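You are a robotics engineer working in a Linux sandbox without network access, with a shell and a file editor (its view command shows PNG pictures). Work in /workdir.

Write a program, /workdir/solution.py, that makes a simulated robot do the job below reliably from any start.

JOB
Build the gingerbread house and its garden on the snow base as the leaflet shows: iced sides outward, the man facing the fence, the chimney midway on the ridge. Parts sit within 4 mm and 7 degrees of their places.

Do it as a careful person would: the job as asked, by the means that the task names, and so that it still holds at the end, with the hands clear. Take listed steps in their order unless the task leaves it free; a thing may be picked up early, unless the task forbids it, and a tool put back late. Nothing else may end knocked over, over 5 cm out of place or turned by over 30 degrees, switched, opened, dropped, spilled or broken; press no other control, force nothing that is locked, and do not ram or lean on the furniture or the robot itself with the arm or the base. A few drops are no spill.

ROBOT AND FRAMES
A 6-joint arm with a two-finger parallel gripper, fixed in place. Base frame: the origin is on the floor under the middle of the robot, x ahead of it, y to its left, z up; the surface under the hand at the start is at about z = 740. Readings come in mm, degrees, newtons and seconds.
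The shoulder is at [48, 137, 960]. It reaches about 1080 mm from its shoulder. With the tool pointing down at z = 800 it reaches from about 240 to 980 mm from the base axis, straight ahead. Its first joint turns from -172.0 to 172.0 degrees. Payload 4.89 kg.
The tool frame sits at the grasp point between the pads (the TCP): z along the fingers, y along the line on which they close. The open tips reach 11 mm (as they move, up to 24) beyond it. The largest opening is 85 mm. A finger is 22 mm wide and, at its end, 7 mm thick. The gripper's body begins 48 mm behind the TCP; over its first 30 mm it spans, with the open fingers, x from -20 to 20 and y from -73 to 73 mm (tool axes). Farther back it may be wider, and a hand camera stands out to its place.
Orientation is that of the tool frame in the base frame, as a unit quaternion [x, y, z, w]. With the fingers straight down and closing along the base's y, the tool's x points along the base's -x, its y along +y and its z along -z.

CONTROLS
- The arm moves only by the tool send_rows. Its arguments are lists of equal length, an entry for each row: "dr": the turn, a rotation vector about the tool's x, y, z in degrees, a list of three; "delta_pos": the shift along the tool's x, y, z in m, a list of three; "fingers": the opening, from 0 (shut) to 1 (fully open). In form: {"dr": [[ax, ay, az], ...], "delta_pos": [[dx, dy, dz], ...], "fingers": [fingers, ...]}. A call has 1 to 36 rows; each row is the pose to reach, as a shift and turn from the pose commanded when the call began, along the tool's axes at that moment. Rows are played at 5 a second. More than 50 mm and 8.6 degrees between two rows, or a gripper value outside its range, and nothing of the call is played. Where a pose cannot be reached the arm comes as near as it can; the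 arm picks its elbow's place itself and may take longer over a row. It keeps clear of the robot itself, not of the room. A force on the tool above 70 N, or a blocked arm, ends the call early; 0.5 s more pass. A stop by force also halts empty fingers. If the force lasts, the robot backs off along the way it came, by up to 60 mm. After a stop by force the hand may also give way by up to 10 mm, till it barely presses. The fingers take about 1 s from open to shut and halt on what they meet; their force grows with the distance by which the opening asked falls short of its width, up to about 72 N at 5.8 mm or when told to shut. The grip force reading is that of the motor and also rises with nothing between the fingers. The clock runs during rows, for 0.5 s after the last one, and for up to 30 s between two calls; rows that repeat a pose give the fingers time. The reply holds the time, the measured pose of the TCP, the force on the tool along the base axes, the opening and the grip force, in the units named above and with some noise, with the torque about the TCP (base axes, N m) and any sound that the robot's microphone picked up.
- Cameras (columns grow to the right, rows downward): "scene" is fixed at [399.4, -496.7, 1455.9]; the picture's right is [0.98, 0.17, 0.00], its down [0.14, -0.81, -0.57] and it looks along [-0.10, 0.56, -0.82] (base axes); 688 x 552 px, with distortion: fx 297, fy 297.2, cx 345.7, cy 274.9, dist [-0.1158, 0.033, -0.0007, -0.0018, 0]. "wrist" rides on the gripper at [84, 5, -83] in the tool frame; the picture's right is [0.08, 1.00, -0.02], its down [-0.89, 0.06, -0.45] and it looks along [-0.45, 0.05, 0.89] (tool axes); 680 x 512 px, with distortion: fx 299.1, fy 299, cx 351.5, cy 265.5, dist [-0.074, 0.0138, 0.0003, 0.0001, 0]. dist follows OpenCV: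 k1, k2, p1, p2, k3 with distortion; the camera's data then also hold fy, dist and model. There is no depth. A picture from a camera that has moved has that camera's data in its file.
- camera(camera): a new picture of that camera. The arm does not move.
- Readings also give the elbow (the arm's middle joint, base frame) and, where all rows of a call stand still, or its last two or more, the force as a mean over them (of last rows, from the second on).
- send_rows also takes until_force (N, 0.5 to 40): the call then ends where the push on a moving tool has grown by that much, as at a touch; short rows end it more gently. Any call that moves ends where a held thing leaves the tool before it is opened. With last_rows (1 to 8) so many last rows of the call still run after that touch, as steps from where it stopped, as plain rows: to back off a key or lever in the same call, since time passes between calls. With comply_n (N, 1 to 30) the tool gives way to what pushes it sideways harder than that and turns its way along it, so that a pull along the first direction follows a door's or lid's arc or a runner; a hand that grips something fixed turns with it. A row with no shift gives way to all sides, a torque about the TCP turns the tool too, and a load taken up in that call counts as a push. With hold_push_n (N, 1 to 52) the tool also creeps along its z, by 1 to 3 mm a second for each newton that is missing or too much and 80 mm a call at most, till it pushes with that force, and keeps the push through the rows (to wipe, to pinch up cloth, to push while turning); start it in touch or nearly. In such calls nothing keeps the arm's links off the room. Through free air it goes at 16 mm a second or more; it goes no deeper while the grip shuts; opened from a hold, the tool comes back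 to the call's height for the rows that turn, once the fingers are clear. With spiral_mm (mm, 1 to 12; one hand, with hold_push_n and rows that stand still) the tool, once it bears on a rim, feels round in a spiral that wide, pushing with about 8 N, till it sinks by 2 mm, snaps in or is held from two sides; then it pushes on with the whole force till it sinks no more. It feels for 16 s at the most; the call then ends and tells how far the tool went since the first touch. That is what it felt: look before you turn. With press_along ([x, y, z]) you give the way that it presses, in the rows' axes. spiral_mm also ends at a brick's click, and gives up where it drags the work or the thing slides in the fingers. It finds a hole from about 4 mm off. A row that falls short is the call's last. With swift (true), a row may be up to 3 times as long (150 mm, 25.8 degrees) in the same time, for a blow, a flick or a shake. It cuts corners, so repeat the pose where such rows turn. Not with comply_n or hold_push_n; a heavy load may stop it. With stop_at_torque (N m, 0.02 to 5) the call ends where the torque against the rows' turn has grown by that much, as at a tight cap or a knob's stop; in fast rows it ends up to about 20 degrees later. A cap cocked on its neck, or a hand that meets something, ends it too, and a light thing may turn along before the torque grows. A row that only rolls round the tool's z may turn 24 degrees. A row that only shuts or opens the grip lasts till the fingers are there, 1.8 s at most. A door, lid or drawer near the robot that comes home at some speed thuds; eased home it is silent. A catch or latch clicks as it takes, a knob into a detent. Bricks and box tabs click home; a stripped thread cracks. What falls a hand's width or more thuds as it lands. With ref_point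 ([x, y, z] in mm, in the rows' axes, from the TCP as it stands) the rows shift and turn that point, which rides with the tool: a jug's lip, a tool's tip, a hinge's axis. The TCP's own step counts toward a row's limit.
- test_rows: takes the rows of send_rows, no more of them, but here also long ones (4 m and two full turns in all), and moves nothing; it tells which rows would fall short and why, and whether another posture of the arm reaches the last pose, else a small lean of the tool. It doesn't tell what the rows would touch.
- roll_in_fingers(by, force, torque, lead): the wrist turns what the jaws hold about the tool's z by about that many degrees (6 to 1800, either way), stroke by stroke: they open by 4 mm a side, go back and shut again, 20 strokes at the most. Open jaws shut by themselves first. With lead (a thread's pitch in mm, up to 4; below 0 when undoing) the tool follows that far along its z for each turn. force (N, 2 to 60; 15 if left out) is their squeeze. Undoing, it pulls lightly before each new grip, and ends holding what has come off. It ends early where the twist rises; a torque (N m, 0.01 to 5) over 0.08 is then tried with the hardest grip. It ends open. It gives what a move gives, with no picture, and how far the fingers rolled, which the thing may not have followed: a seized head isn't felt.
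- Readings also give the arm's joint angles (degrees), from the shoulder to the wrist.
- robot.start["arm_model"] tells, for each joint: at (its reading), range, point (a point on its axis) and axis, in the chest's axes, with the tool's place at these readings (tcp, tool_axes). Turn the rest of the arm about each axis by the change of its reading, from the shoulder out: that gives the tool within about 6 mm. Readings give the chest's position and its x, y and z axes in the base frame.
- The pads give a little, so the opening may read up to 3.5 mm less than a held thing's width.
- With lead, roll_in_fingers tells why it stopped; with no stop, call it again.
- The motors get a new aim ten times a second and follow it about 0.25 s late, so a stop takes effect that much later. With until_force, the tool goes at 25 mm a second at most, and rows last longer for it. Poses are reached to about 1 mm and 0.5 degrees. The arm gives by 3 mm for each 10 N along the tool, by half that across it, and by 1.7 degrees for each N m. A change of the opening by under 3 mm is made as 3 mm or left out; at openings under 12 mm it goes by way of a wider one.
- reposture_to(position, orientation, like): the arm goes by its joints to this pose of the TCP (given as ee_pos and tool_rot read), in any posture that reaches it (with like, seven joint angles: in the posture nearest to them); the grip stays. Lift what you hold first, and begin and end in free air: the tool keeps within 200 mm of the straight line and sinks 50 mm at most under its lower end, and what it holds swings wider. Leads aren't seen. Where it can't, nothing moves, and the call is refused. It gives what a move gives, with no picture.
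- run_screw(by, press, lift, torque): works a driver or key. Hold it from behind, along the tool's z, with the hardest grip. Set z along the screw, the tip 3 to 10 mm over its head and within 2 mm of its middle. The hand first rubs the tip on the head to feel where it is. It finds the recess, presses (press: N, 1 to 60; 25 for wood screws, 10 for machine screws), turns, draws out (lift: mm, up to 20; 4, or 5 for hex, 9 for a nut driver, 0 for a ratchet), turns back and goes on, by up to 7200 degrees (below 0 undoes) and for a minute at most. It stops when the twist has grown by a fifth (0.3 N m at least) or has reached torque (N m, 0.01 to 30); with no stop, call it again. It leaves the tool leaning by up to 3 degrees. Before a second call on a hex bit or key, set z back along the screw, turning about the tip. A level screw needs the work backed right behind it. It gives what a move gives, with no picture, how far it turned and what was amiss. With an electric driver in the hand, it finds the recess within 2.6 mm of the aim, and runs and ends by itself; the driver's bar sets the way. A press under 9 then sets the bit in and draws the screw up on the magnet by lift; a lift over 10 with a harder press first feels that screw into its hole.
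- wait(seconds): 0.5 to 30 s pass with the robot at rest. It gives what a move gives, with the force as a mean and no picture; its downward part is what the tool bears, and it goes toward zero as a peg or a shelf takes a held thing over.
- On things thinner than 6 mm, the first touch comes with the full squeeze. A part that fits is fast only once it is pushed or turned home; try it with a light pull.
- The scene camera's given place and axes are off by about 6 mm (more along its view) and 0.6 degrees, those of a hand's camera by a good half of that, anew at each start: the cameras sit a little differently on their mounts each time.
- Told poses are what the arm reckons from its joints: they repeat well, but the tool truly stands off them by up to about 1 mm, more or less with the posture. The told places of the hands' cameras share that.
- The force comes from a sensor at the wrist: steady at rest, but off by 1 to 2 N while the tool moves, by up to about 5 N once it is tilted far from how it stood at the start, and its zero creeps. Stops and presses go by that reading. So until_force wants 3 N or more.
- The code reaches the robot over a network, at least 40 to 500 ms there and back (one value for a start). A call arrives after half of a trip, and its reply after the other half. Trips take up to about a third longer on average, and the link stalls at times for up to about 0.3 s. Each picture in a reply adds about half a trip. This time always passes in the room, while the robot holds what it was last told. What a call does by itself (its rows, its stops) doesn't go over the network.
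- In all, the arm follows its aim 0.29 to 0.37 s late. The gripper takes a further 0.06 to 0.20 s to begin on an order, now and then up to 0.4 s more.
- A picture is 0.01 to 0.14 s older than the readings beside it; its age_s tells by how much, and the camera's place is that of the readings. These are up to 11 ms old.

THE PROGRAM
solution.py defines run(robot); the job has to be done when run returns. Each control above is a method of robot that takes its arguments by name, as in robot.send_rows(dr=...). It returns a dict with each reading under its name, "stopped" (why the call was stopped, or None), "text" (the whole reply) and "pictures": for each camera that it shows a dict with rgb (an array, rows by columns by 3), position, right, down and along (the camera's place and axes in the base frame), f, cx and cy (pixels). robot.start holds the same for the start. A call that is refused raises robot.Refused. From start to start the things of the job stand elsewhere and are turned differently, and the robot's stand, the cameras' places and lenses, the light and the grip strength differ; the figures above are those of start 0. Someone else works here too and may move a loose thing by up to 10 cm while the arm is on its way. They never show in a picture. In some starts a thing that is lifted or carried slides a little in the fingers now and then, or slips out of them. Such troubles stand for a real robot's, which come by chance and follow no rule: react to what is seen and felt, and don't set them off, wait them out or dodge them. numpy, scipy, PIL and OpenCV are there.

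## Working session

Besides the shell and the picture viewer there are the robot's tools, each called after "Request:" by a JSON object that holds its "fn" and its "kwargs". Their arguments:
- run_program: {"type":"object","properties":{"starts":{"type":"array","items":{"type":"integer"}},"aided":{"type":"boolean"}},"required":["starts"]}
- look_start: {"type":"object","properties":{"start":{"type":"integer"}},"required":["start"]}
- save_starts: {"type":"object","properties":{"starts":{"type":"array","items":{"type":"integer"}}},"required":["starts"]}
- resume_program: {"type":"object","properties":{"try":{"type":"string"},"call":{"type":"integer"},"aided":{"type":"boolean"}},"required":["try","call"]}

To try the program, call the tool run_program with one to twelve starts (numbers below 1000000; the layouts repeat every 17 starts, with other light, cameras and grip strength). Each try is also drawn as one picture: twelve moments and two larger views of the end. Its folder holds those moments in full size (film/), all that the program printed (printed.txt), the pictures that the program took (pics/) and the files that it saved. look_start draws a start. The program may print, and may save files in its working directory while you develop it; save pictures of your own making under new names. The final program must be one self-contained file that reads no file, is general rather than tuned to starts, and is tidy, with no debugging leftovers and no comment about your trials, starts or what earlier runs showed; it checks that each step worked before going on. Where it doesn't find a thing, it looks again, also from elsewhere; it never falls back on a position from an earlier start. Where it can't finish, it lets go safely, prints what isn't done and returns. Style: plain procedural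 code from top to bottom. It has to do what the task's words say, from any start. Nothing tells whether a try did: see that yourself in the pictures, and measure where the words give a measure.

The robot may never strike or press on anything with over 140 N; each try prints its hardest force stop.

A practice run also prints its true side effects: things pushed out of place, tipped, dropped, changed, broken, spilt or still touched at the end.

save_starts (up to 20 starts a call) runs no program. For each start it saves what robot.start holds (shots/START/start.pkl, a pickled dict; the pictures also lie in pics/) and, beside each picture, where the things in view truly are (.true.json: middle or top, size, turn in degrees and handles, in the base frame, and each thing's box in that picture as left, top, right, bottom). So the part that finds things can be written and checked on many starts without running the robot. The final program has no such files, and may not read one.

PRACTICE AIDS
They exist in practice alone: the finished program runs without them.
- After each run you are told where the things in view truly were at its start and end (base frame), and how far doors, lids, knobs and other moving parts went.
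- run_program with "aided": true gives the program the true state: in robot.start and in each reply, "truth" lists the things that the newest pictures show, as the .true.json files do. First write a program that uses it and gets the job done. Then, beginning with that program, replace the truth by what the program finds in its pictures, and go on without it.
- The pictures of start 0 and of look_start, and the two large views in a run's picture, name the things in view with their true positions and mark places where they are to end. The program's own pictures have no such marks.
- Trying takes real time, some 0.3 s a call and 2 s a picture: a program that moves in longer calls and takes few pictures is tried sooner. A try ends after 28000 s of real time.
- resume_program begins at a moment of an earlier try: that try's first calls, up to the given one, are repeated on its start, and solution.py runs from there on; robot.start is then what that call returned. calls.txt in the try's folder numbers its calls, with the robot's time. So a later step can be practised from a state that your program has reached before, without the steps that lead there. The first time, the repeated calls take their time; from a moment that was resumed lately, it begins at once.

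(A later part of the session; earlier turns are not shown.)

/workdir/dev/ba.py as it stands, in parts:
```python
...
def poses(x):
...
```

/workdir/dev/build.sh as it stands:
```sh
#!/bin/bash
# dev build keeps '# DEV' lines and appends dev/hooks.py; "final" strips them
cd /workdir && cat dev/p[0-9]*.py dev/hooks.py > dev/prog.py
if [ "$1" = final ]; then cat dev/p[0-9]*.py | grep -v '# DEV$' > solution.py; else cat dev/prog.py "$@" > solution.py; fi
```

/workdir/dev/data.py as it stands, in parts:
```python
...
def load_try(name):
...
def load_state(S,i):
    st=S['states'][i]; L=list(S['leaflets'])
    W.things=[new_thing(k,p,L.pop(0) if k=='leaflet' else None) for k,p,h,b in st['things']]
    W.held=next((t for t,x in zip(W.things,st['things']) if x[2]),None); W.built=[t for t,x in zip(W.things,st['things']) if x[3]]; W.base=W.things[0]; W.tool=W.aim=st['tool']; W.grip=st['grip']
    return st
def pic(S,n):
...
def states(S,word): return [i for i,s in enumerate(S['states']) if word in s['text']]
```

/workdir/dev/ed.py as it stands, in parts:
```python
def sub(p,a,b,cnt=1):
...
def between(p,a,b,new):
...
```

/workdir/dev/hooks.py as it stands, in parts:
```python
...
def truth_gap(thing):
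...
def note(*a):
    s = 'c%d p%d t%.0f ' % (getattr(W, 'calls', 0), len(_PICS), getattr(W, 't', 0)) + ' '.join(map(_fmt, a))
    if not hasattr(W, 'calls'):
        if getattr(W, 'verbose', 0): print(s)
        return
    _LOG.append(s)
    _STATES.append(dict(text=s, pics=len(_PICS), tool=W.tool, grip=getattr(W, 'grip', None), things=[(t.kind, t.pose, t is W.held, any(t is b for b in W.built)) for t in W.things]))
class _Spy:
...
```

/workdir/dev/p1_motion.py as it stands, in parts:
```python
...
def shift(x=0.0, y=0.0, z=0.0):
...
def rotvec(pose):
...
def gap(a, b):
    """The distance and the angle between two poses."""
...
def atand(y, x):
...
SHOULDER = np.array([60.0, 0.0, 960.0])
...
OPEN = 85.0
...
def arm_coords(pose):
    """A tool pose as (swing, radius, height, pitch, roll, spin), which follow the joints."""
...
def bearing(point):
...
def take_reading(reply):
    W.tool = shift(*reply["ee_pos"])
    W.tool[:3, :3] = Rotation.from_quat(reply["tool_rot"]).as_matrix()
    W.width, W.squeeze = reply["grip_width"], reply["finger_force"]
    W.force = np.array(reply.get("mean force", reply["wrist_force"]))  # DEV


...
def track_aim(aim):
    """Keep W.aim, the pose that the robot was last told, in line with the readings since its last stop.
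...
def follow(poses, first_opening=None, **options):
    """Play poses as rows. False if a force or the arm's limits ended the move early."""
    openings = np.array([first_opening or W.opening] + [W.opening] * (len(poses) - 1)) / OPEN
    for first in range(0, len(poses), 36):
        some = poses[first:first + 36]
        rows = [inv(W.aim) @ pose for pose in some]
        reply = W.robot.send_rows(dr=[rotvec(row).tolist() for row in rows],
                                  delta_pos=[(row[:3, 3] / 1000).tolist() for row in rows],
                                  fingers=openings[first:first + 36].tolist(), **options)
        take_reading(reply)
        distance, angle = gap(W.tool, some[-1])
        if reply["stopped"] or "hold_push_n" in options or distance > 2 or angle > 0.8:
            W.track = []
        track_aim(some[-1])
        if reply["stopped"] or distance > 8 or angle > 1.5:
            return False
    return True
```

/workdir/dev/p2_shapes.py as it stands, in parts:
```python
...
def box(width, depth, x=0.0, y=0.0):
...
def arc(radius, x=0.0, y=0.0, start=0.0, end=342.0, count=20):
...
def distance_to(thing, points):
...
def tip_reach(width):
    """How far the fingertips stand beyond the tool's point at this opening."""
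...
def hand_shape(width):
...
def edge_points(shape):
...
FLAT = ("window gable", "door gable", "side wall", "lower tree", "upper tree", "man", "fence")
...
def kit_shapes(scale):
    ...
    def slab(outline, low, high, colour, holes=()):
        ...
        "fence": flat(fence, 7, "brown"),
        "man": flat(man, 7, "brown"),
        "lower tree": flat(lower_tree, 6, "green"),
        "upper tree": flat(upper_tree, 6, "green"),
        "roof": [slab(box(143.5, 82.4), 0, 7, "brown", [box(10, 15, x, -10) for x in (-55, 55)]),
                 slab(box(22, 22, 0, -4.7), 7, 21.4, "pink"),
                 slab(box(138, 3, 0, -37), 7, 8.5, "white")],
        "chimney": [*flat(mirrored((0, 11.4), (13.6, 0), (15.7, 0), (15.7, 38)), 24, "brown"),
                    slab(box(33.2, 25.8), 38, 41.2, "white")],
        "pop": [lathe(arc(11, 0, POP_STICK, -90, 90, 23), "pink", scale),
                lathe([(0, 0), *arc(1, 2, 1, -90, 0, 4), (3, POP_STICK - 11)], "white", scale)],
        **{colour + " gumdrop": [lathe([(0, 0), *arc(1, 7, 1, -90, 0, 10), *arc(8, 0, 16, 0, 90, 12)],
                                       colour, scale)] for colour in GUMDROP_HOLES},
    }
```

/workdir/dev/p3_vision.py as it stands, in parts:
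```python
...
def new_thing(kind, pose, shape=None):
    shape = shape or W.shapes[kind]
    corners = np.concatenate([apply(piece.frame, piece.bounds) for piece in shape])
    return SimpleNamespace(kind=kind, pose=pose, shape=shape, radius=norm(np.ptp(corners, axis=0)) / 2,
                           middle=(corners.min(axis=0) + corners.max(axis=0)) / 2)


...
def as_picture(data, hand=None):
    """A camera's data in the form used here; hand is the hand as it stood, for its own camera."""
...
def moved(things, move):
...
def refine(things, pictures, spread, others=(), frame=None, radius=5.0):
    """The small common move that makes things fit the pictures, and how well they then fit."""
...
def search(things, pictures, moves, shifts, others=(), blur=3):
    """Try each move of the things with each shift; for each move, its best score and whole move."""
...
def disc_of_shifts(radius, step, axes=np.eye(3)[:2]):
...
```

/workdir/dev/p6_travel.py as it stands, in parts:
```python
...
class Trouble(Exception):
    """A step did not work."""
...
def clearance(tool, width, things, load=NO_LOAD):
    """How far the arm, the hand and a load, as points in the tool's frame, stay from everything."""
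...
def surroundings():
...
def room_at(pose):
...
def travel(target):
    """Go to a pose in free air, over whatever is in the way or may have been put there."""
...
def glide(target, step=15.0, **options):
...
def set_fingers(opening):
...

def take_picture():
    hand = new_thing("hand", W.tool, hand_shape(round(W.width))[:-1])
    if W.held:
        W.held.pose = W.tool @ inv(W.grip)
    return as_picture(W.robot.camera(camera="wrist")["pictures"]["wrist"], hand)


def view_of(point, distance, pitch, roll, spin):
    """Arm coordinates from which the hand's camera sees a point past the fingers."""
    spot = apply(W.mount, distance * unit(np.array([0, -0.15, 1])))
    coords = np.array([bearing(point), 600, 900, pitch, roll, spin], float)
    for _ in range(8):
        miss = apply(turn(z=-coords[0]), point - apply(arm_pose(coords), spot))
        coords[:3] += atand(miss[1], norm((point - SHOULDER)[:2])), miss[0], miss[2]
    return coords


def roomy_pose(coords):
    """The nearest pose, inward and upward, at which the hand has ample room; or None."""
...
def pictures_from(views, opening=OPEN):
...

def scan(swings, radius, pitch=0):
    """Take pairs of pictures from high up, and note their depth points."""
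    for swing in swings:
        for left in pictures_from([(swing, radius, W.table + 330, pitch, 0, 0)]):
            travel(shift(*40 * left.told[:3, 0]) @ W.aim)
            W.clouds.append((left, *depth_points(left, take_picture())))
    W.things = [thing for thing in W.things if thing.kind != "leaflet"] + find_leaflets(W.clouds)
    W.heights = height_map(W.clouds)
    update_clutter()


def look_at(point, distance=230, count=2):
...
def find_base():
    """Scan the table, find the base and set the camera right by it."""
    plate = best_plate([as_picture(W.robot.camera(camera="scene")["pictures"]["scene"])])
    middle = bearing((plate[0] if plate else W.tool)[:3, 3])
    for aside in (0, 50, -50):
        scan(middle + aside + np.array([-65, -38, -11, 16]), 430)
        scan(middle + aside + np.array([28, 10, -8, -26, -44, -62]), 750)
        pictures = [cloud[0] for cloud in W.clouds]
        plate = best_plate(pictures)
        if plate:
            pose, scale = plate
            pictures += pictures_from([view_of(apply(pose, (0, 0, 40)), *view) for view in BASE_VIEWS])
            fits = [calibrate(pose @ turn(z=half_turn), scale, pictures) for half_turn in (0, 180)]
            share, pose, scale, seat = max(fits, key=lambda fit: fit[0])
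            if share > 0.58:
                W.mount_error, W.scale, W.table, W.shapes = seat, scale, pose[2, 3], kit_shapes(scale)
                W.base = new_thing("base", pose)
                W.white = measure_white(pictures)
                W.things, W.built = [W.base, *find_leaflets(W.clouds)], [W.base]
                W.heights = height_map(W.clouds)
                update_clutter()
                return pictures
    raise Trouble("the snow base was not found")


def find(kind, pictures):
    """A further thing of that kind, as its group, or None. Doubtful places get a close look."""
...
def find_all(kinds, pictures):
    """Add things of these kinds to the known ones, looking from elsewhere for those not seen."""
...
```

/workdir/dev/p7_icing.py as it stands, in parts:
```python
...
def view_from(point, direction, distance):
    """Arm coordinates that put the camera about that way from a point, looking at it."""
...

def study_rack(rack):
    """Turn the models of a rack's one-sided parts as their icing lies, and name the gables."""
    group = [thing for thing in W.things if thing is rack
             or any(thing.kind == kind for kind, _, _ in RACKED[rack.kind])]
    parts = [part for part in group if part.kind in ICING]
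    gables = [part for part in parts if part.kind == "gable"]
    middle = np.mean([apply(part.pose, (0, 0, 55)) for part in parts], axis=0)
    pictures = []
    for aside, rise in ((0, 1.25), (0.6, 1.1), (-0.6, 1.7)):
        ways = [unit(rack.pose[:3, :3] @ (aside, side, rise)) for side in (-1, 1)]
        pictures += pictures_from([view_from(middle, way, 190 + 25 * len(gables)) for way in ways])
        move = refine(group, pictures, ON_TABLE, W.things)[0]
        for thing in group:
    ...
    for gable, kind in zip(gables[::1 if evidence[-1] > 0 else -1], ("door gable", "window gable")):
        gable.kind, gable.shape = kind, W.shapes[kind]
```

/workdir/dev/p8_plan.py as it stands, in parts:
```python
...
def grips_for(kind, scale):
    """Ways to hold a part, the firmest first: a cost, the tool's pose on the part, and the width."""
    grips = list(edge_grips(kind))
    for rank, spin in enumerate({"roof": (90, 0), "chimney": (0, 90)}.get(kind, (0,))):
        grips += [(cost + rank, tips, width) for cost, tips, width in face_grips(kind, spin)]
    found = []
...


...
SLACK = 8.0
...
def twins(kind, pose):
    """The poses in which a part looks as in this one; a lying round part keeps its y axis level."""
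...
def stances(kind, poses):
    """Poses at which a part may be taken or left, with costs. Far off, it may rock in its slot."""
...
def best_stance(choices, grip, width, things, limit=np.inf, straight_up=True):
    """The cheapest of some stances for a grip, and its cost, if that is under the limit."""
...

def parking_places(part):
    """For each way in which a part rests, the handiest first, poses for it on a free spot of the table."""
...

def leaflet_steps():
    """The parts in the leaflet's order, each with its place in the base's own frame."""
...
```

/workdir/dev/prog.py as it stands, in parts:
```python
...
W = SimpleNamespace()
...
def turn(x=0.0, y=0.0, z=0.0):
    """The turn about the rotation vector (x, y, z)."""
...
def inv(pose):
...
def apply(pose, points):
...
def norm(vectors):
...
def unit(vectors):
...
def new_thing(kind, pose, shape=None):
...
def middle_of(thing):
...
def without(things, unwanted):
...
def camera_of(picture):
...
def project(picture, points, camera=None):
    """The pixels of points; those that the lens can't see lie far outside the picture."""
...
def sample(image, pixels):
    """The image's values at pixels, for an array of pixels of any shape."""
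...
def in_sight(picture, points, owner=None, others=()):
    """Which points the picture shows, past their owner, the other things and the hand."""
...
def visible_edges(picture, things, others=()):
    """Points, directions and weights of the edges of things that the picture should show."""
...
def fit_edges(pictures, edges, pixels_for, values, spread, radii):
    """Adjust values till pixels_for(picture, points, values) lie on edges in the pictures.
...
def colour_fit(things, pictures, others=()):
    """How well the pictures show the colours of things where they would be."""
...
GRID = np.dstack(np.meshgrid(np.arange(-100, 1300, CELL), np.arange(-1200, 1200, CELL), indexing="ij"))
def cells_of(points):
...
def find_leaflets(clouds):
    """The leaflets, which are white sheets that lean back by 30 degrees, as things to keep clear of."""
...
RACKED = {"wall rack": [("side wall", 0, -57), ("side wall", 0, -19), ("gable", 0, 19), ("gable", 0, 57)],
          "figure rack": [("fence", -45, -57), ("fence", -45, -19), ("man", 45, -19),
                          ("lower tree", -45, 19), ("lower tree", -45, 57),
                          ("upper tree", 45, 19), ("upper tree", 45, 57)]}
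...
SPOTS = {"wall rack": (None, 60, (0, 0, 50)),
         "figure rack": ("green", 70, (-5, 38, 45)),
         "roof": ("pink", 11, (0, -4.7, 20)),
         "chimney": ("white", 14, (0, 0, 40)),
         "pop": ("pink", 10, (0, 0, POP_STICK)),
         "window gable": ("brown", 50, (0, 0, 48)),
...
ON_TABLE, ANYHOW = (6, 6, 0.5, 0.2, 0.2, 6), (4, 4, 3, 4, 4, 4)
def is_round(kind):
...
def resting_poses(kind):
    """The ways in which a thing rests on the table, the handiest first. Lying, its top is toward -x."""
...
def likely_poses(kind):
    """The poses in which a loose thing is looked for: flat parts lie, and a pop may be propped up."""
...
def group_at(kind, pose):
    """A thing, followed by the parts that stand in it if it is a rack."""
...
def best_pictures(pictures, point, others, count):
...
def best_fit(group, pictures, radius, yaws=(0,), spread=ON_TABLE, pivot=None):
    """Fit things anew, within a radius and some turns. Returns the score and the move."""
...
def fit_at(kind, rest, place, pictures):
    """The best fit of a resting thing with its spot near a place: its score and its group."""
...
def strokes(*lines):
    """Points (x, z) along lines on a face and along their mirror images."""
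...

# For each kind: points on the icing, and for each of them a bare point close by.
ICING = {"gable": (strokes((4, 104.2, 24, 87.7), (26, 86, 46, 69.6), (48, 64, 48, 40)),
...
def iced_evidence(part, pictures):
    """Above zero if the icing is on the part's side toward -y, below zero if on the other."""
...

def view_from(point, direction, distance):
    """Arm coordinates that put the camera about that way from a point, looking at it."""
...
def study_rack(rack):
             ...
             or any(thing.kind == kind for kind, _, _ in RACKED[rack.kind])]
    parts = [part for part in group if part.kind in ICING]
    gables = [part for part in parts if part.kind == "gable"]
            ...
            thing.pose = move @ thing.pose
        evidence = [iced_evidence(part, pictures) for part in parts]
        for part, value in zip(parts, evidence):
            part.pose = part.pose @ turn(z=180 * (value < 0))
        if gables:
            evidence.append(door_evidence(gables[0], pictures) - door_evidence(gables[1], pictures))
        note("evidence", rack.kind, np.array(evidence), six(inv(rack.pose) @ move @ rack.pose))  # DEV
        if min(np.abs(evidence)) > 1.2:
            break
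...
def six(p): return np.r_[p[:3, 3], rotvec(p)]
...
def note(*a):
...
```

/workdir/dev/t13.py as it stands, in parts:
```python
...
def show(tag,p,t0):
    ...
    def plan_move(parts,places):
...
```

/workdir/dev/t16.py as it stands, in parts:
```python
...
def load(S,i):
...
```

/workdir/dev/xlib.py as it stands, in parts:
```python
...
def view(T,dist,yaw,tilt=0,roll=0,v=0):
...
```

```bash
cd /workdir/dev && cat ed.py && python3 - <<'E'
from ed import *
p='p7_icing.py'
between(p,'# For each kind: points on the icing','def view_from','''# For each kind: points on the icing, and for each of them a bare point on either side.
ICING = {"gable": (strokes((4, 104.2, 24, 87.7), (26, 86, 46, 69.6), (48, 64, 48, 40)),
                   strokes((1.5, 100, 21, 84.2), (23, 82.5, 43, 66.1), (43.5, 64, 43.5, 40)),
                   strokes((7, 107.7, 27, 91.2), (29, 89.5, 49, 73.1), (52.5, 64, 52.5, 40))),
         "wall": (strokes((14, 50, 29, 50), (14, 44, 29, 44), (14, 36, 29, 36)),
                  strokes((0, 50, 5, 50), (0, 44, 5, 44), (0, 36, 5, 36)),
                  strokes((38, 50, 42, 50), (38, 44, 42, 44), (38, 36, 42, 36))),
         "man": (strokes((4, 65, 4, 66.5), (0, 56.5, 4, 58.5), (18, 43, 18, 48)),
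                 strokes((0, 68, 0, 71), (3, 51, 6, 48), (11, 44, 11, 47)),
                 strokes((0, 68, 0, 71), (0, 62, 0, 62), (22, 44, 22, 47)))}
GABLE_DOT = strokes((0, 84, 2, 87)), *[strokes((10, 81, 13, 86))] * 2


def contrast(pose, marks, pictures, others):
    """The log ratios of the colours at marks to those beside them on the face toward -y.

    Also returns how much of the face was seen, where 1 is one whole good view.
    """
    marks = [apply(pose, np.insert(points, 1, -3.7, axis=1) * W.scale) for points in marks]
    total, seen = np.zeros(3), 0.0
    for picture in pictures:
        way = camera_of(picture)[:3, 3] - marks[0].mean(axis=0)
        facing = -unit(way) @ pose[:3, 1]
        if facing > 0.15:
            shown = np.all([in_sight(picture, points, None, others) for points in marks], axis=0)
            mark, *bare = (np.log(sample(picture.rgb, project(picture, points[shown])) + 8) for points in marks)
            weight = min(1.0, facing * 400 / norm(way)) ** 3 / len(shown)
            total += weight * (mark - np.mean(bare, axis=0)).sum(axis=0)
            seen += weight * shown.sum()
    return total / (seen + 1e-3), seen


def face_the_icing(part, pictures):
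    """Turn a part's model so that its icing lies as the pictures show. Returns how sure that is."""
    evidence = 0.0
    for sign, pose in ((1, part.pose), (-1, part.pose @ turn(z=180))):
        ratios, seen = contrast(pose, ICING[part.kind.split()[-1]], pictures, without(W.things, [part]))
        evidence += sign * np.clip((ratios[1] - 0.11) / 0.08, -1, 2) * min(1.0, seen / 0.4)
    part.pose = part.pose @ turn(z=180 * (evidence < 0))
    return abs(evidence)


def door_evidence(gable, pictures):
    """Above zero if a gable shows the door and the red dot over it; below for the window and a yellow dot."""
    others = without(W.things, [gable])
    ratios, seen = contrast(gable.pose, GABLE_DOT, pictures, others)
    evidence = np.clip((ratios[0] - 2 * ratios[1]) / 0.2, -2, 2) * min(1.0, seen / 0.3)
    for sign, kind in ((1, "door gable"), (-1, "window gable")):
        edges = [visible_edges(picture, [new_thing(kind, gable.pose)], others) for picture in pictures]
        edges = [[values[in_opening(gable, edge[0])] for values in edge] for edge in edges]
        share = fit_edges(pictures, edges, lambda picture, points, _: project(picture, points), [0], [1], [2])[1]
        evidence += sign * 6 * share * min(1.0, sum(weight.sum() for _, _, weight in edges) / 20)
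        note("hole", kind, share, evidence)  # DEV
    return evidence


def in_opening(gable, points):
    x, _, z = apply(inv(gable.pose), points).T / W.scale
    return (abs(x) < 20) & (z > 10) & (z < 80)


''')
sub(p,'parts = [part for part in group if part.kind in ICING]','parts = [part for part in group if part.kind.split()[-1] in ICING]')
sub(p,'''        evidence = [iced_evidence(part, pictures) for part in parts]
        for part, value in zip(parts, evidence):
            part.pose = part.pose @ turn(z=180 * (value < 0))
''','''        evidence = [face_the_icing(part, pictures) for part in parts]
''')
sub(p,'if min(np.abs(evidence)) > 1.2:','if min(np.abs(evidence)) > 0.95 and abs(evidence[-1]) > 1.9:')
E
./build.sh; grep -n -A3 'def in_opening' p7_icing.py; grep -n 'def view_from' p7_icing.py; cat > t33.py <<'E'
from data import *
import prog
for d in sorted(glob.glob('/workdir/runs/01[158]*/state.pkl')):
    name=d.split('/')[-2]; S=load_try(name); out=name[-3:]
    for word in('evidence wall','evidence fig'):
        I=states(S,word); st=load_state(S,I[0]); n=st['pics']; ks=range(n-1,n+1); ps=[pic(S,k) for k in ks]
        T=sum([S['pics'][k-1]['truth'] or [] for k in ks],[])
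        for g in [t for t in W.things if t.kind in (('gable','side wall') if 'wall' in word else ('man',))]:
            t=min(T,key=lambda t:norm(t['centre']-middle_of(g))); e=face_the_icing(g,ps); ok=abs((t['yaw']-six(g.pose)[5]+180)%360-180)<20
            out+=' | %s %.1f%s'%(t['name'][0],e,'' if ok else ' WRONG')
            if g.kind=='gable':
                L=[]; prog.note=lambda *a:L.append('%.2f'%a[2]); e=door_evidence(g,ps); out+=' door %.1f (%s)'%(e,' '.join(L))
    print(out)
E
OMP_NUM_THREADS=1 python3 t33.py
```

```text
def sub(p,a,b,cnt=1):
    s=open(p).read(); assert a in s,(p,a); open(p,'w').write(s.replace(a,b,cnt))
def between(p,a,b,new):
    s=open(p).read(); i=s.index(a); j=s.index(b,i) if b else len(s); open(p,'w').write(s[:i]+new+s[j:])
67:def in_opening(gable, points):
68-    x, _, z = apply(inv(gable.pose), points).T / W.scale
69-    return (abs(x) < 20) & (z > 10) & (z < 80)
70-
72:def view_from(point, direction, distance):
210 | s 3.0 | s 1.0 | d 3.0 door 3.8 (0.58 0.28) | w 3.0 door -2.4 (0.33 0.39) | g 3.0
213 | s 3.0 | s 1.0 | d 3.0 door 4.3 (0.58 0.20) | w 3.0 door -4.7 (0.13 0.58) | g 3.0
214 | s 2.0 | s 1.5 | d 1.6 door 2.0 (0.46 0.30) | w 1.0 door -0.7 (0.44 0.55) | g 3.0
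215 | s 3.0 | s 1.0 | d 3.0 door 3.8 (0.65 0.35) | w 2.3 door -3.9 (0.37 0.70) | g 3.0
218 | s 2.7 | s 1.0 | w 3.0 door -3.3 (0.19 0.40) | d 3.0 door 2.8 (0.38 0.25) | g 3.0
219 | s 2.7 | s 1.5 | w 2.0 door -2.4 (0.40 0.51) | d 1.0 door 1.8 (0.74 0.43) | g 3.0
220 | s 1.0 | s 1.0 | w 3.0 door -3.6 (0.21 0.48) | d 3.0 door 2.6 (0.34 0.24) | g 3.0
221 | s 2.8 | s 1.8 | w 1.6 door -1.6 (0.30 0.40) | d 1.0 door 1.0 (0.62 0.45) | g 3.0
222 | s 3.0 | s 1.0 | d 3.0 door 4.9 (0.73 0.24) | w 3.0 door -5.0 (0.12 0.62) | g 3.0
223 | s 2.5 | s 1.6 | w 2.1 door -1.5 (0.42 0.33) | d 1.6 door 0.3 (0.92 0.97) | g 3.0
224 | s 2.5 | s 1.0 | d 3.0 door 3.5 (0.46 0.21) | w 3.0 door -3.8 (0.07 0.38) | g 3.0
225 | s 3.0 | s 1.6 | w 2.4 door -3.0 (0.25 0.42) | d 1.0 door 3.2 (0.79 0.26) | g 3.0
226 | s 2.4 | s 1.8 | w 2.2 door -1.2 (0.44 0.31) | d 0.2 WRONG door -0.1 (0.46 0.55) | g 3.0
```

```bash
cd /workdir/dev
cat > t34.py <<'E'
from data import *
for d in sorted(sum([glob.glob(f'/workdir/runs/{p}*/state.pkl') for p in sys.argv[1:]],[])):
    S=pickle.load(open(d,'rb')); out=d.split('/')[-2][-3:]
    first={}
    for s in S['states']:
        if ' == ' in s['text']: first.setdefault([w for w in s['text'].split()[4:7] if w.isalpha()][-1],s['pics'])
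    seen={}
    for n,p in enumerate(S['pics']):
        for t in p['truth'] or []:
            k=[w for w in first if w in t['name']]
            if k and n>first[k[0]]+1: continue
            L=seen.setdefault(t['name'],[])
            if all(norm(np.array(t['centre'])-c)>12 for c,_ in L): L.append((np.array(t['centre']),n))
    for k,L in seen.items():
        if len(L)>(1 if 'gable' in k or 'base' in k or 'man' in k else 2): out+=' %s@p%d'%(k,L[-1][1])
    print(out,[s['text'][:70] for s in S['states'] if 'not where it was' in s['text'] and ('gum' in s['text'] or 'chim' in s['text'])][:2])
E
OMP_NUM_THREADS=1 python3 t34.py 011 015 018
```

```text
210 []
213 []
214 []
215 []
218 []
219 []
220 snow base@p136 ['c489 p145 t997 TROUBLE the red gumdrop is not where it was']
221 cake pop@p119 []
222 []
223 snow base@p82 []
224 []
225 ['c207 p71 t436 TROUBLE the chimney is not where it was']
226 []
```

```bash
cd /workdir/dev && mkdir -p ../tmp/bak1 && cp p[0-9]*.py ../tmp/bak1/ && python3 - <<'E'
from ed import *
p='p1_motion.py'
sub(p,'''reply["wrist_force"]))  # DEV''','''reply["wrist_force"]))''')
sub(p,'''        if reply["stopped"] or "hold_push_n" in options or distance > 2 or angle > 0.8:
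''','''        fell_short = (distance > 2 or angle > 0.8) and norm(W.force) < 6
        if reply["stopped"] or "hold_push_n" in options or fell_short:
''')
p='p3_vision.py'
sub(p,'''middle=(corners.min(axis=0) + corners.max(axis=0)) / 2)''','''middle=(corners.min(axis=0) + corners.max(axis=0)) / 2, doubtful=False)''')
p='p2_shapes.py'
sub(p,'slab(box(33.2, 25.8), 38, 41.2','slab(box(33.2, 25.8), 38, 41.2')
p='p6_travel.py'
between(p,'def take_picture','def view_of','''def hand_at(pose):
    return new_thing("hand", pose, hand_shape(round(W.width))[:-1])


def take_picture():
    if W.held:
        W.held.pose = W.tool @ inv(W.grip)
    W.picture = as_picture(W.robot.camera(camera="wrist")["pictures"]["wrist"], hand_at(W.tool))
    return W.picture


''')
sub(p,'''def scan(swings''','''def second_view(pose, thing):
    """Arm coordinates near a pose from which a thing shows well, and at a wide angle to the view from there."""
    middle, points = middle_of(thing), apply(thing.pose, edge_points(thing.shape)[::7])
    first, spin = unit((pose @ W.mount)[:3, 3] - middle), arm_coords(pose)[5]

    def merit(view):
        tool = roomy_pose(view)
        if tool is None:
            return 0.0
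        picture = SimpleNamespace(**{**vars(W.picture), "told": tool @ W.mount, "hand": hand_at(tool)})
        way = picture.told[:3, 3] - middle
        shown = in_sight(picture, points, None, without(W.things, [thing])).mean()
        return min(0.5, norm(np.cross(unit(way), first))) * shown / max(norm(way), 200)

    return max([arm_coords(pose @ shift(-10, side, -25)) for side in (-85, 85)]
               + [view_of(middle, 200, *lean, spin) for lean in ((0, -20), (0, 20), (25, 0), (-20, 0))], key=merit)


def scan(swings''')
p='p7_icing.py'
sub(p,''' Returns how sure that is."""''','''"""''')
sub(p,'''    part.pose = part.pose @ turn(z=180 * (evidence < 0))
    return abs(evidence)
''','''    part.pose, part.doubtful = part.pose @ turn(z=180 * (evidence < 0)), abs(evidence) < 0.9
    note("icing", part.kind, evidence)  # DEV
''')
between(p,'        evidence = [face_the_icing','        gable.kind, gable.shape','''        for part in parts:
            face_the_icing(part, pictures)
        door_first = door_evidence(gables[0], pictures) - door_evidence(gables[1], pictures) if gables else np.inf
        note("evidence", rack.kind, door_first, six(inv(rack.pose) @ move @ rack.pose))  # DEV
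        if abs(door_first) > 2.5 and not any(part.doubtful for part in parts):
            break
    for gable, kind in zip(gables[::1 if door_first > 0 else -1], ("door gable", "window gable")):
''')
sub(p,'''def study_rack''','''def view_faces(pose, middle, distance, aside=0.0, rise=1.25):
    """Pictures from before and behind things that stand, or lie, in that pose."""
    ways = [unit(pose[:3, :3] @ (aside, side, 0) + (0, 0, rise)) for side in (-1, 1)]
    return pictures_from([view_from(middle, way, distance) for way in ways])


def study_rack''')
between(p,'        ways = [unit(rack.pose','        move = refine(group','''        pictures += view_faces(rack.pose, middle, 190 + 25 * len(gables), aside, rise)
''')
p='p8_plan.py'
sub(p,'''    """Ways to hold a part, the firmest first: a cost, the tool's pose on the part, and the width."""''','''    """Ways to hold a part, the firmest first: a cost, the tool's pose on the part, and the width.

    A roof is gripped across only: squeezed lengthwise, its holes would miss the pegs.
    """''')
sub(p,'"roof": (90, 0)','"roof": (0,)')
between(p,'def parking_places','def leaflet_steps','''def blemish(spot):
    """The share of the table round a spot that did not look like plain table in the survey."""
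    points = disc_of_shifts(70, 3) + (*spot, W.table)
    shares = []
    for picture in best_pictures([cloud[0] for cloud in W.clouds], points.mean(axis=0), [], 3):
        colours = sample(picture.rgb, project(picture, points[in_sight(picture, points)]))
        usual = np.median(colours, axis=0)
        odd = norm(unit(colours) - unit(usual)) / 0.06 + abs(np.log(norm(colours) / norm(usual))) / 0.5
        shares.append((odd > 1).mean())
    return np.mean(shares or [1])


def table_places(part):
    """For each way in which a part rests, the handiest first, poses for it on a free spot of the table."""
    def merit(spot):
        ring = np.c_[np.r_[arc(30, *spot), arc(70, *spot)], np.full(40, W.table + 5)]
        room = min(distance_to(thing, [(*spot, W.table + 5)])[0] for thing in without(W.things, [part]))
        return min(room, 130) - 100 * W.clutter[cells_of(ring)].any() - abs(norm(spot - SHOULDER[:2]) - 570) / 8

    spots = [a + (b - a) * part_way for a, b, part_way in product(W.spots, W.spots, (0.2, 0.4))]
    spot = max(sorted(spots, key=merit)[-30:], key=lambda spot: merit(spot) - 600 * blemish(spot))
    frame = shift(*spot) @ turn(z=bearing(spot))
    for rest in resting_poses(part.kind):
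        centred = shift(*-apply(rest, part.middle)[:2]) @ rest
        yield [frame @ turn(z=yaw) @ centred for yaw in (range(0, 360, 45) if rest[2, 2] > 0.9 else (-40, 40))]


def parking_places(part):
    """Where a part can be left: its rack, if any, with the poses in it; then None with poses on the table."""
    others = without(W.things, [part])
    for rack in [thing for thing in others if thing.kind in RACKED]:
        slots = [slot.pose for slot in group_at(rack.kind, rack.pose)[1:] if part.kind.endswith(slot.kind)
                 and all(gap(thing.pose, slot.pose)[0] > 10 for thing in others)]
        if slots:
            yield rack, [slot @ turn(z=half_turn) for slot in slots for half_turn in (0, 180)]
    for places in table_places(part):
        yield None, places


''')
E
cat > p9_job.py <<'E'


# ---------------------------------------------------------------- finding things again

CLEARLY_SEEN, BARELY_SEEN = 0.25, 0.16


def carry(things, move):
    for thing in things:
        thing.pose = move @ thing.pose


def check_place(group, pictures, radius, yaws=(0,), spread=ON_TABLE, least=CLEARLY_SEEN):
    """Fit things anew near where they are thought to be. True if they are seen there."""
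    score, move = best_fit(group, pictures, radius, yaws, spread)
    note("check", group[0].kind, score, six(inv(group[0].pose) @ move @ group[0].pose))  # DEV
    if score > least:
        carry([W.base, *W.built.values()] if group[0] is W.base else group, move)
    return score > least


def with_contents(holder):
    """The base alone, or a rack followed by all that stands in it."""
    return [holder] + [thing for thing in surroundings() if holder.kind in RACKED and thing.kind in FLAT
                       and thing.pose[2, 2] > 0.99 and distance_to(holder, [thing.pose[:3, 3]])[0] < -2]


def rack_of(part):
    return next((rack for rack in W.things if any(thing is part for thing in with_contents(rack)[1:])), None)


def relocate(holder):
    """Find a rack or the base again, with what stands in it. True if it has been moved."""
    before, pictures = holder.pose, look_at(middle_of(holder), 350, 3)
    if not (check_place(with_contents(holder), pictures, 4, least=0.35)
            or check_place(with_contents(holder), pictures, 120, range(-40, 41, 4), least=BARELY_SEEN)):
        raise Trouble(f"the {holder.kind} is gone")
    return gap(before, holder.pose)[0] > 4


def refit(part, pictures):
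    """Fit a part anew near its pose, level on the table if that fits about as well. True if it is seen."""
    if part.pose[2, 2] > 0.999:
        return check_place([part], pictures, *((4, [0], ON_TABLE, BARELY_SEEN) if rack_of(part) else (12,)))
    score, move = best_fit([part], pictures, 12, spread=ANYHOW)
    fits = [(0.9 * score, move @ part.pose)]
    spot = apply(fits[0][1], np.multiply(SPOTS[part.kind][2], W.scale))
    W.things = without(W.things, [part])
    for rest in likely_poses(part.kind):
        score, group = fit_at(part.kind, rest, spot[:2], pictures)
        fits.append((score, group[0].pose))
    W.things.append(part)
    score, pose = max(fits, key=lambda fit: fit[0])
    note("check", part.kind, score, six(inv(part.pose) @ pose), [fit[0] for fit in fits])  # DEV
    if score > CLEARLY_SEEN:
        part.pose = pose
    return score > CLEARLY_SEEN


def seek(part):
    """Look for a part that is not where it was, first round there and then all over the table."""
    W.things = without(W.things, [part])
    pictures = look_at(np.r_[middle_of(part)[:2], W.table], 330, 4)
    note("SEEK", part.kind, six(part.pose), truth_gap(part))  # DEV
    for pose in (part.pose, W.origin):
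        again = new_thing(part.kind, pose)
        if check_place([again], pictures, 4):
            W.things.append(again)
            return note("FOUND", again.kind, six(again.pose), truth_gap(again))
    for found in find(part.kind, pictures) or []:
        W.things.append(found)
        found.doubtful = found.kind.split()[-1] in ICING
        return note("FOUND", found.kind, six(found.pose), truth_gap(found))
    raise Trouble(f"the {part.kind} is lost")


# ---------------------------------------------------------------- taking a part

def backed_off(tool, part, opening):
    """The pose behind a grip at which the fingers are clear of the part."""
    for back in range(30, 111, 10):
        pose = tool @ shift(z=-back)
        if clearance(pose, opening, [part]) > 14:
            break
    return pose


def roomiest_opening(tool, width):
    """The opening that keeps the fingers farthest both from the part and from its neighbours."""
    openings = np.minimum(width + np.array([SLACK, 12, 18]), OPEN)
    return max(openings, key=lambda opening: clearance(tool, opening, W.things) + opening / 100)


def closings(kind, width):
    """Pairs of openings to try on a part, the gentlest first: one to close with and one to hold with.

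    The jaws squeeze fully, which crushes a biscuit, when they go under about 4.3 mm; and they
    shut by 3 mm more, which dents a sweet, when they barely touch and are asked for 1 mm less.
    """
    if width > 10:
        first, step = {"pop": (0.8, 0.25), "gumdrop": (0.55, 0.17), "chimney": (-1.5, 0.5)}.get(
            kind.split()[-1], (0.7, 0.4))
        return [(width - short,) * 2 for short in np.arange(first, 4.6, step)]
    thin = [(min(4.85, hold), hold) for hold in np.linspace(5.5, 4.5, 16)]
    return [(1.6 + width / 2,) * 2] * 2 * int(width > 6.6) + thin


def close_on(kind, width):
    """Close the fingers, by tries and only as hard as needed. True if they hold the part."""
    grasp = W.aim
    enough = 1.2 if kind == "pop" else 0.9 if is_round(kind) else 2.4 if width < 10 else 3.5
    for count, (closing, holding) in enumerate(closings(kind, width)):
        W.opening = min(OPEN, max(12, width + 3, holding + 3.5) + count * 0.37 % 1.5)
        follow([grasp @ shift(z=-1)] * 2)
        W.opening = holding
        follow([grasp] * 4, closing)
        note("closing", width - holding, W.width, W.squeeze)  # DEV
        if W.squeeze >= enough:
            return width - 6 < W.width < width + 4
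    return False


def pick(plan):
    """Look at a part from two sides, grip it as planned and lift it."""
    part, rack = plan.part, rack_of(plan.part)
    stance = min(twins(part.kind, part.pose), key=lambda twin: gap(twin, plan.start)[1])
    opening = roomiest_opening(plan.start @ plan.grip, plan.width)
    ready = backed_off(plan.start @ plan.grip, part, opening)
    pictures = pictures_from([second_view(ready, part)], opening)
    set_fingers(opening)
    travel(ready)
    pictures.append(take_picture())
    if rack and not check_place(with_contents(rack), pictures, 12):
        if relocate(rack):
            raise Trouble(f"the {rack.kind} has been moved")
        set_fingers(opening)
        travel(ready)
    if not refit(part, pictures):
        W.missed = part
        raise Trouble(f"the {part.kind} is not where it was")
    note("before", truth_gap(part))  # DEV
    grasps = [twin @ inv(stance) @ plan.start @ plan.grip for twin in twins(part.kind, part.pose)]
    grasp = min(grasps, key=lambda pose: gap(pose, ready)[1])
    if max(gap(grasp, plan.start @ plan.grip)) > 8:
        raise Trouble(f"the {part.kind} lies otherwise than it seemed")
    ready, W.origin = backed_off(grasp, part, opening), part.pose
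    if glide(ready @ shift(z=8)) and glide(grasp, until_force=6) and close_on(part.kind, plan.width):
        W.held, W.grip, W.held_width = part, plan.grip @ inv(grasp) @ W.tool, plan.width
        note("gripped", plan.width, W.width, W.squeeze, six(inv(grasp) @ W.tool))  # DEV
        if glide(shift(z=18) @ grasp, until_force=15) and glide(shift(z=32) @ grasp):
            return
        raise Trouble(f"the {part.kind} did not come up")
    note("blocked", W.force, W.width, six(inv(grasp) @ W.tool))  # DEV
    set_fingers(opening)
    glide(ready)
    raise Trouble(f"the fingers did not get hold of the {part.kind}")


def still_held():
    """Whether the fingers feel the part; a sweet, which is held lightly, may be seen instead."""
    if W.squeeze > 0.7 or not is_round(W.held.kind):
        return W.squeeze > 0.4
    return colour_fit([new_thing(W.held.kind, W.tool @ inv(W.grip), W.held.shape[:1])], [take_picture()]) > 0.3


def check_grip(picture):
    """Correct the grip by the look of the held part; a biscuit that is seen edge on tells too little."""
    if not still_held():
        raise Trouble(f"the {W.held.kind} slipped out")
    note("in hand", W.width, W.squeeze, truth_gap(W.held))  # DEV
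    if W.held_width > 10:
        part = new_thing(W.held.kind, W.tool @ np.diag([1, min(1, W.width / W.held_width), 1, 1]) @ inv(W.grip))
        downward = W.tool[:3, :3] @ (-W.tool[2, :3] * (1, 0, 1))
        slide = search([part], [picture], [np.eye(4)], np.arange(0, 16)[:, None] * downward, surroundings())[0][1]
        pads, sway = W.tool @ shift(z=tip_reach(W.width) - 7), 3 if is_round(part.kind) else 0.3
        fits = []
        for start, trust in ((np.eye(4), 1.0), (slide, 0.9)):
            move, share = refine(moved([part], start), [picture], (0.7, 0.3, 0.7, sway, 1.5, sway),
                                 surroundings(), start @ pads, 8)
            fits.append((trust * share, move @ start))
        share, move = max(fits, key=lambda fit: fit[0])
        if share > CLEARLY_SEEN:
            carry([W.held], move)
            W.grip = inv(W.held.pose) @ W.tool
        note("regrip", share, six(inv(pads) @ move @ pads), truth_gap(W.held))  # DEV


# ---------------------------------------------------------------- setting a part in

HOVER = 24.0
PROBES = ((0, 0), (2.4, 0), (-2.4, 0), (4.8, 0), (-4.8, 0), (1.2, 2.2), (1.2, -2.2), (-1.2, 2.2), (-1.2, -2.2))


def engagement(kind, holder):
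    """How far a part goes from its first touch till it is home."""
    return ({"roof": 14, "upper tree": 55}.get(kind, 11.5) if holder is W.base else 10) * W.scale


def last_slide(kind):
    """How much of its way a part may slide by itself, where the fingertips can't follow."""
    return 4.0 if "gumdrop" in kind else 7.0 if kind == "upper tree" else 0.0


def height_over(place):
    return (inv(place) @ W.tool @ inv(W.grip))[2, 3]


def touch_down(place, force=4.0):
    """Lower the held part toward a place till it meets something. Returns how far short it is."""
    glide(place @ shift(z=-4) @ W.grip, 1.5, until_force=force)
    if not still_held():
        raise Trouble(f"the {W.held.kind} slipped out")
    note("left", six(inv(place) @ W.tool @ inv(W.grip)), W.force)  # DEV
    return height_over(place)


def feel_slide(place, depth):
    """Stand a biscuit beside its slot, which levels it and tells how far it has slid in the fingers."""
    rim = place @ shift(z=depth)
    beside = max((rim @ shift(y=side) for side in (-6, 6)), key=lambda pose: room_at(pose @ shift(z=10) @ W.grip))
    way = [pose @ shift(z=height_over(place) + 5) @ W.grip for pose in (rim, beside)]
    follow([way[0], way[0], way[1]])
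    slide = touch_down(beside) + 1
    note("SLID", slide)  # DEV
    follow([way[1], way[1], way[0]])
    W.grip = shift(z=slide) @ W.grip


def push_in(place, depth):
    """Lower a biscuit into its slot by touch, feeling round for it if need be. True if it went in."""
    allowed = 21 * W.scale if depth > 30 else 3.0
    force = float(np.clip(2 * W.squeeze, 5, 9))
    if touch_down(place, force) > allowed and depth < 30:
        feel_slide(place, depth)
        touch_down(place, force)
    if height_over(place) > allowed:
        follow([W.aim] * 5, hold_push_n=force, spiral_mm=4, press_along=(-place[:3, 2] @ W.aim[:3, :3]).tolist())
        note("SPIRAL", height_over(place))  # DEV
    return height_over(place) <= allowed and still_held()


def ease_past(place, depth, limit):
    """Lower a part past the rim by millimetres, as long as it bears less than the limit. True if it passed."""
    free = None
    for height in np.arange(depth + 4, depth - 4.5, -1):
        glide(place @ shift(z=height) @ W.grip)
        take_reading(W.robot.wait(seconds=0.5))
        free = W.force if free is None else free
        note("ease", height, W.force - free)  # DEV
        if (W.force - free) @ place[:3, 2] > limit:
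            glide(place @ shift(z=depth + 4) @ W.grip)
            note("PROBE missed")  # DEV
            return False
    return True


def ease_in(place, depth):
    """Set in a sweet or a roof, which a stop by force would push askew. True if it went in.

    Spots round the place are tried in turn, first across the closing line, as the grip is least sure that way.
    """
    across = turn(z=atand(W.grip[1, 1], W.grip[0, 1]) - 90)
    if not glide(place @ shift(z=depth + 4) @ W.grip, 2, until_force=3.5):
        return False
    for probe in PROBES:
        spot = place @ shift(*apply(across, (*probe, 0)))
        if ease_past(spot, depth, 1.5 if is_round(W.held.kind) else 2.5):
            return touch_down(spot @ shift(z=3 * is_round(W.held.kind)), 3.5) < 5
    return False


def let_go():
    """Open the fingers and draw them back from the held part."""
    part, W.held = W.held, None
    part.pose = W.tool @ inv(W.grip)
    set_fingers(roomiest_opening(W.aim, W.held_width))
    glide(backed_off(W.aim, part, W.opening))


def set_in(holder, place):
    """Carry the held part to a place on the base or in a rack, set it in and let go of it."""
    kind, on_holder = W.held.kind, inv(holder.pose) @ place
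    depth = engagement(kind, holder)
    above = on_holder @ shift(z=depth + HOVER)
    for _ in range(3):
        asides = [holder.pose @ above @ shift(x, y, 6) @ W.grip
                  for x, y in ((0, 0), (4, 0), (-4, 0), (0, 4), (0, -4))]
        travel(max(asides, key=lambda pose: min(4, room_at(pose))))
        hover, picture = W.aim, take_picture()
        check_grip(picture)
        if not check_place(with_contents(holder), [picture], 4, spread=(2, 2, 0.2, 0, 0, 0.5)):
            if relocate(holder):
                continue
            travel(hover)
        glide(holder.pose @ above @ W.grip)
        place = holder.pose @ on_holder
        if touch_down(place) < 8 if kind == "chimney" else (push_in if kind in FLAT else ease_in)(place, depth):
            return let_go()
        glide(holder.pose @ above @ W.grip)
    raise Trouble(f"the {kind} did not go into its place")


def set_down(holder, pose):
    """Leave the held part in a rack or, with no holder, on the table."""
    if holder:
        return set_in(holder, pose)
    travel(shift(z=HOVER) @ pose @ W.grip)
    check_grip(take_picture())
    glide(shift(z=-1 if is_round(W.held.kind) else -4) @ pose @ W.grip, 1.5, until_force=3.5)
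    W.grip = inv(pose) @ W.tool
    let_go()


def is_home(part, on_base, pictures):
    """Whether the pictures show a part in its place."""
    check_place([W.base], pictures, 4, spread=(2, 2, 0.2, 0, 0, 0.5))
    place = W.base.pose @ on_base
    part.pose = min(twins(part.kind, place), key=lambda twin: gap(twin, part.pose)[1])
    score, move = best_fit([part], pictures, 2, spread=(1.5, 1.5, 1.5, 1.5, 1.5, 1.5))
    distance, angle = norm(apply(move, middle_of(part)) - middle_of(part)), norm(rotvec(move))
    note("placed", part.kind, score, distance, angle, truth_gap(part))  # DEV
    return score > BARELY_SEEN and distance < 3.5 and angle < 6


# ---------------------------------------------------------------- the job

def park(part):
    """Move a part to where it can be gripped better. False if it can't be gripped."""
    for holder, places in parking_places(part):
        plan = None if holder and rack_of(part) else plan_move([part], places)
        if plan:
            note("== PARK", part.kind, plan.cost, arm_coords(plan.start @ plan.grip)[3:], arm_coords(plan.end @ plan.grip)[3:])  # DEV
            pick(plan)
            set_down(holder, plan.end)
            return True
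    return False


def clear_the_way(steps):
    """Move aside a loose part that the steps before its own would box in. True if there is none."""
    for index, (kind, _) in enumerate(steps):
        earlier = [new_thing(other, W.base.pose @ place) for other, place in steps[:index]]
        for part in W.things:
            if part.kind == kind and distance_to(W.base, [middle_of(part)])[0] < 90 and not rack_of(part):
                things, choices = without(W.things, [part]) + earlier, stances(kind, [part.pose])
                if all(best_stance(choices, grip, width, things, 10 - firmness)[0] is None
                       for firmness, grip, width in grips_for(kind, W.scale)) and park(part):
                    return False
    return True


def move_one(step, kind, on_base):
    """Bring a part to its place, or to where it can be gripped better. True once it is in."""
    if W.missed:
        part, W.missed = W.missed, None
        seek(part)
    spares = [thing for thing in without(W.things, W.built.values()) if thing.kind == kind]
    if not spares:
        return False
    for part in spares:
        if part.doubtful:
            face_the_icing(part, view_faces(part.pose, middle_of(part), 200))
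    plan = plan_move(spares, [W.base.pose @ on_base @ shift(z=last_slide(kind))])
    if not plan:
        if not any(map(park, spares)):
            raise Trouble(f"there is no way to grip the {kind}")
        return False
    note("==", kind, plan.cost, apply(plan.grip, [0, 0, 24.5]) / W.scale, arm_coords(plan.start @ plan.grip)[3:], arm_coords(plan.end @ plan.grip)[3:])  # DEV
    as_held = inv(W.base.pose) @ plan.end @ shift(z=-last_slide(kind))
    pick(plan)
    set_in(W.base, W.base.pose @ as_held)
    pictures = [take_picture(), *pictures_from([second_view(W.aim, plan.part)], W.opening)]
    if not (is_home(plan.part, on_base, pictures)
            or is_home(plan.part, on_base, pictures + look_at(middle_of(plan.part), 220, 4))):
        note("TROUBLE not seen home")  # DEV
    W.built[step] = plan.part
    return True


def free_the_hand():
    """After a trouble, put down what is still held, or note that it has slipped out."""
    if W.held and still_held():
        for holder, places in parking_places(W.held):
            pose, _ = best_stance(stances(W.held.kind, places), W.grip, W.held_width, surroundings())
            if pose is not None:
                return set_down(holder, pose)
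    elif W.held:
        W.held.pose = W.tool @ inv(W.grip)
        W.missed, W.held = W.held, None


def persist(step, *details):
    """Work at a step till it is done, through troubles. False if it does not come off."""
    for _ in range(5):
        try:
            free_the_hand()
            if not W.held and step(*details):
                return True
        except Trouble as trouble:
            print(f"Trying again, as {trouble}.")
            note("TROUBLE", trouble)  # DEV
    return False


def run(robot):
    W.robot, W.opening, W.held, W.missed = robot, OPEN, None, None
    W.table, W.mount_error, W.white = 740.0, np.eye(4), np.array([215.0, 208.0, 195.0])
    W.things, W.built, W.clouds, W.track, W.clutter = [], {}, [], [], np.zeros(GRID.shape[:2])
    take_reading(robot.start)
    track_aim(W.tool)
    W.mount = inv(W.tool) @ take_picture().told
    find_all(["wall rack", "figure rack", "roof", "roof", "chimney", "pop", "pop",
              "red gumdrop", "yellow gumdrop", "purple gumdrop"], find_base())
    W.spots = [thing.pose[:2, 3] for thing in W.things if thing.kind != "leaflet"]
    W.origin = W.base.pose
    note("found", W.scale, six(W.base.pose), six(W.mount_error), len(W.spots))  # DEV
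    for rack in [thing for thing in W.things if thing.kind in RACKED]:
        study_rack(rack)
    persist(clear_the_way, leaflet_steps())
    for step, (kind, on_base) in enumerate(leaflet_steps()):
        if not persist(move_one, step, kind, on_base):
            W.missed = None
            note("FAILED", kind)  # DEV
            if W.held:
                return
    look_at(W.base.pose[:3, 3], 330, 4)
    note("end")  # DEV
E
python3 - <<'E'
from ed import *
sub('p6_travel.py','W.things, W.built = [W.base, *find_leaflets(W.clouds)], [W.base]','W.things = [W.base, *find_leaflets(W.clouds)]')
sub('hooks.py','for b in W.built))','for b in W.built.values()))')
sub('data.py',"W.built=[t for t,x in zip(W.things,st['things']) if x[3]]","W.built={i:t for i,(t,x) in enumerate(zip(W.things,st['things'])) if x[3] and t.kind!='base'}")
E
./build.sh; cat t13.py | head -50
```

```text
from data import *
import time,prog
def show(tag,p,t0):
    t=p.part; th=without(W.things,[t]); a,b=p.start@p.grip,p.end@p.grip
    print(f'{tag:14s} cost {p.firmness:.1f}/{p.cost:.1f} tip',np.round(apply(p.grip,[0,0,tip_reach(p.width)])/W.scale),'w %.0f'%p.width,'lean',round(atand(norm(p.grip[:2,2]),-p.grip[2,2])),np.round(arm_coords(a)[3:]),np.round(arm_coords(b)[3:]),'room %.1f %.1f'%(clearance(a,p.width+8,th),clearance(b,p.width+8,th)),round(time.time()-t0,1))
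# dry run of the whole job with an ideal robot
def dry():
    def follow(poses,**o):
        if o.get('until_force',0) in (4,9): poses=poses[:-3] or poses[:1]
        for q in poses:
            c=arm_coords(q); st=norm(forearm_end(c))
            if st>816 or abs(c[5])>174: print('   UNREACH',round(st),c[3:].round(),sys._getframe(2).f_code.co_name); break
        W.aim=W.tool=poses[-1]; W.width=W.opening+2.4*(W.opening<W.last_w); return True
    pm=prog.plan_move
    def plan_move(parts,places):
        t0=time.time(); p=pm(parts,places)
        if not p: print(parts[0].kind,'no plan',round(time.time()-t0))
        else:
            W.last_w=p.width
            if p.cost>LIM or len(places)>1: show(parts[0].kind+('' if len(places)==1 else ' PARK'),p,t0)
        return p
    prog.follow=follow; prog.plan_move=plan_move; prog.take_picture=lambda:None; prog.check_place=lambda *a,**k:True; prog.check_grip=lambda p:None
LIM=float(sys.argv[2]) if len(sys.argv)>2 else 0
if __name__=='__main__':
  dry()
  for n in eval(sys.argv[1]):
    if isinstance(n,str): S=load_try(n); load_state(S,states(S,'==')[0])
    else: world(n)
    W.built=[W.base]; print('==',n); t00=time.time(); W.spots=[t.pose[:2,3] for t in W.things if t.kind!='leaflet']
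    W.aim=W.tool=arm_pose([0,500,1050,0,0,0]); W.opening=W.width=85; W.missed=None; W.last_w=0; W.force=np.zeros(3)
    persist(clear_the_way,leaflet_steps())
    for kind,pl in leaflet_steps():
        if not persist(move_one,kind,pl): print('FAILED',kind); W.held=None
    print('total',round(time.time()-t00))
```

```bash
cd /workdir/dev
python3 - <<'E'
from ed import *
p='t13.py'
sub(p,"if o.get('until_force',0) in (4,9): poses=poses[:-3] or poses[:1]","if sys._getframe(2).f_code.co_name in ('touch_down','set_down'): poses=poses[:-3] or poses[:1]")
sub(p,"W.width=W.opening+2.4*(W.opening<W.last_w); return True","W.width=W.opening; W.squeeze=5; return True")
sub(p,"prog.check_grip=lambda p:None","prog.check_grip=lambda p:None; prog.refit=prog.is_home=lambda *a:True; prog.take_reading=lambda r:0; W.robot=SimpleNamespace(wait=lambda **k:0); W.clouds=[]\n    S=load_try('018_start215'); W.picture=pic(S,30)")
sub(p,"W.built=[W.base]; print","W.built={}; print")
sub(p,"for kind,pl in leaflet_steps():\n        if not persist(move_one,kind,pl)","for i,(kind,pl) in enumerate(leaflet_steps()):\n        if not persist(move_one,i,kind,pl)")
E
ls ../tmp/world*.pkl | tr -d 'a-z./\n' ; echo; OMP_NUM_THREADS=1 timeout 550 python3 t13.py "['018_start222']" 2.9
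```

```text
204205206207208209210211212
== 018_start222
window gable   cost 2.9/3.0 tip [ 0.  0. 80.] w 7 lean 0 [ -0.  -0. 140.] [  0.   0. 103.] room 9.1 25.0 0.4Traceback (most recent call last):
  File "/workdir/dev/t13.py", line 34, in <module>
    if not persist(move_one,i,kind,pl): print('FAILED',kind); W.held=None
           ~~~~~~~^^^^^^^^^^^^^^^^^^^^
  File "/workdir/dev/prog.py", line 1943, in persist
    if not W.held and step(*details):
                      ~~~~^^^^^^^^^^
  File "/workdir/dev/prog.py", line 1916, in move_one
    pick(plan)
    ~~~~^^^^^^
  File "/workdir/dev/prog.py", line 1693, in pick
    if glide(ready @ shift(z=8)) and glide(grasp, until_force=6) and close_on(part.kind, plan.width):
                                                                     ~~~~~~~~^^^^^^^^^^^^^^^^^^^^^^^
  File "/workdir/dev/prog.py", line 1662, in close_on
    follow([grasp] * 4, closing)
    ~~~~~~^^^^^^^^^^^^^^^^^^^^^^
TypeError: dry.<locals>.follow() takes 1 positional argument but 2 were given
```

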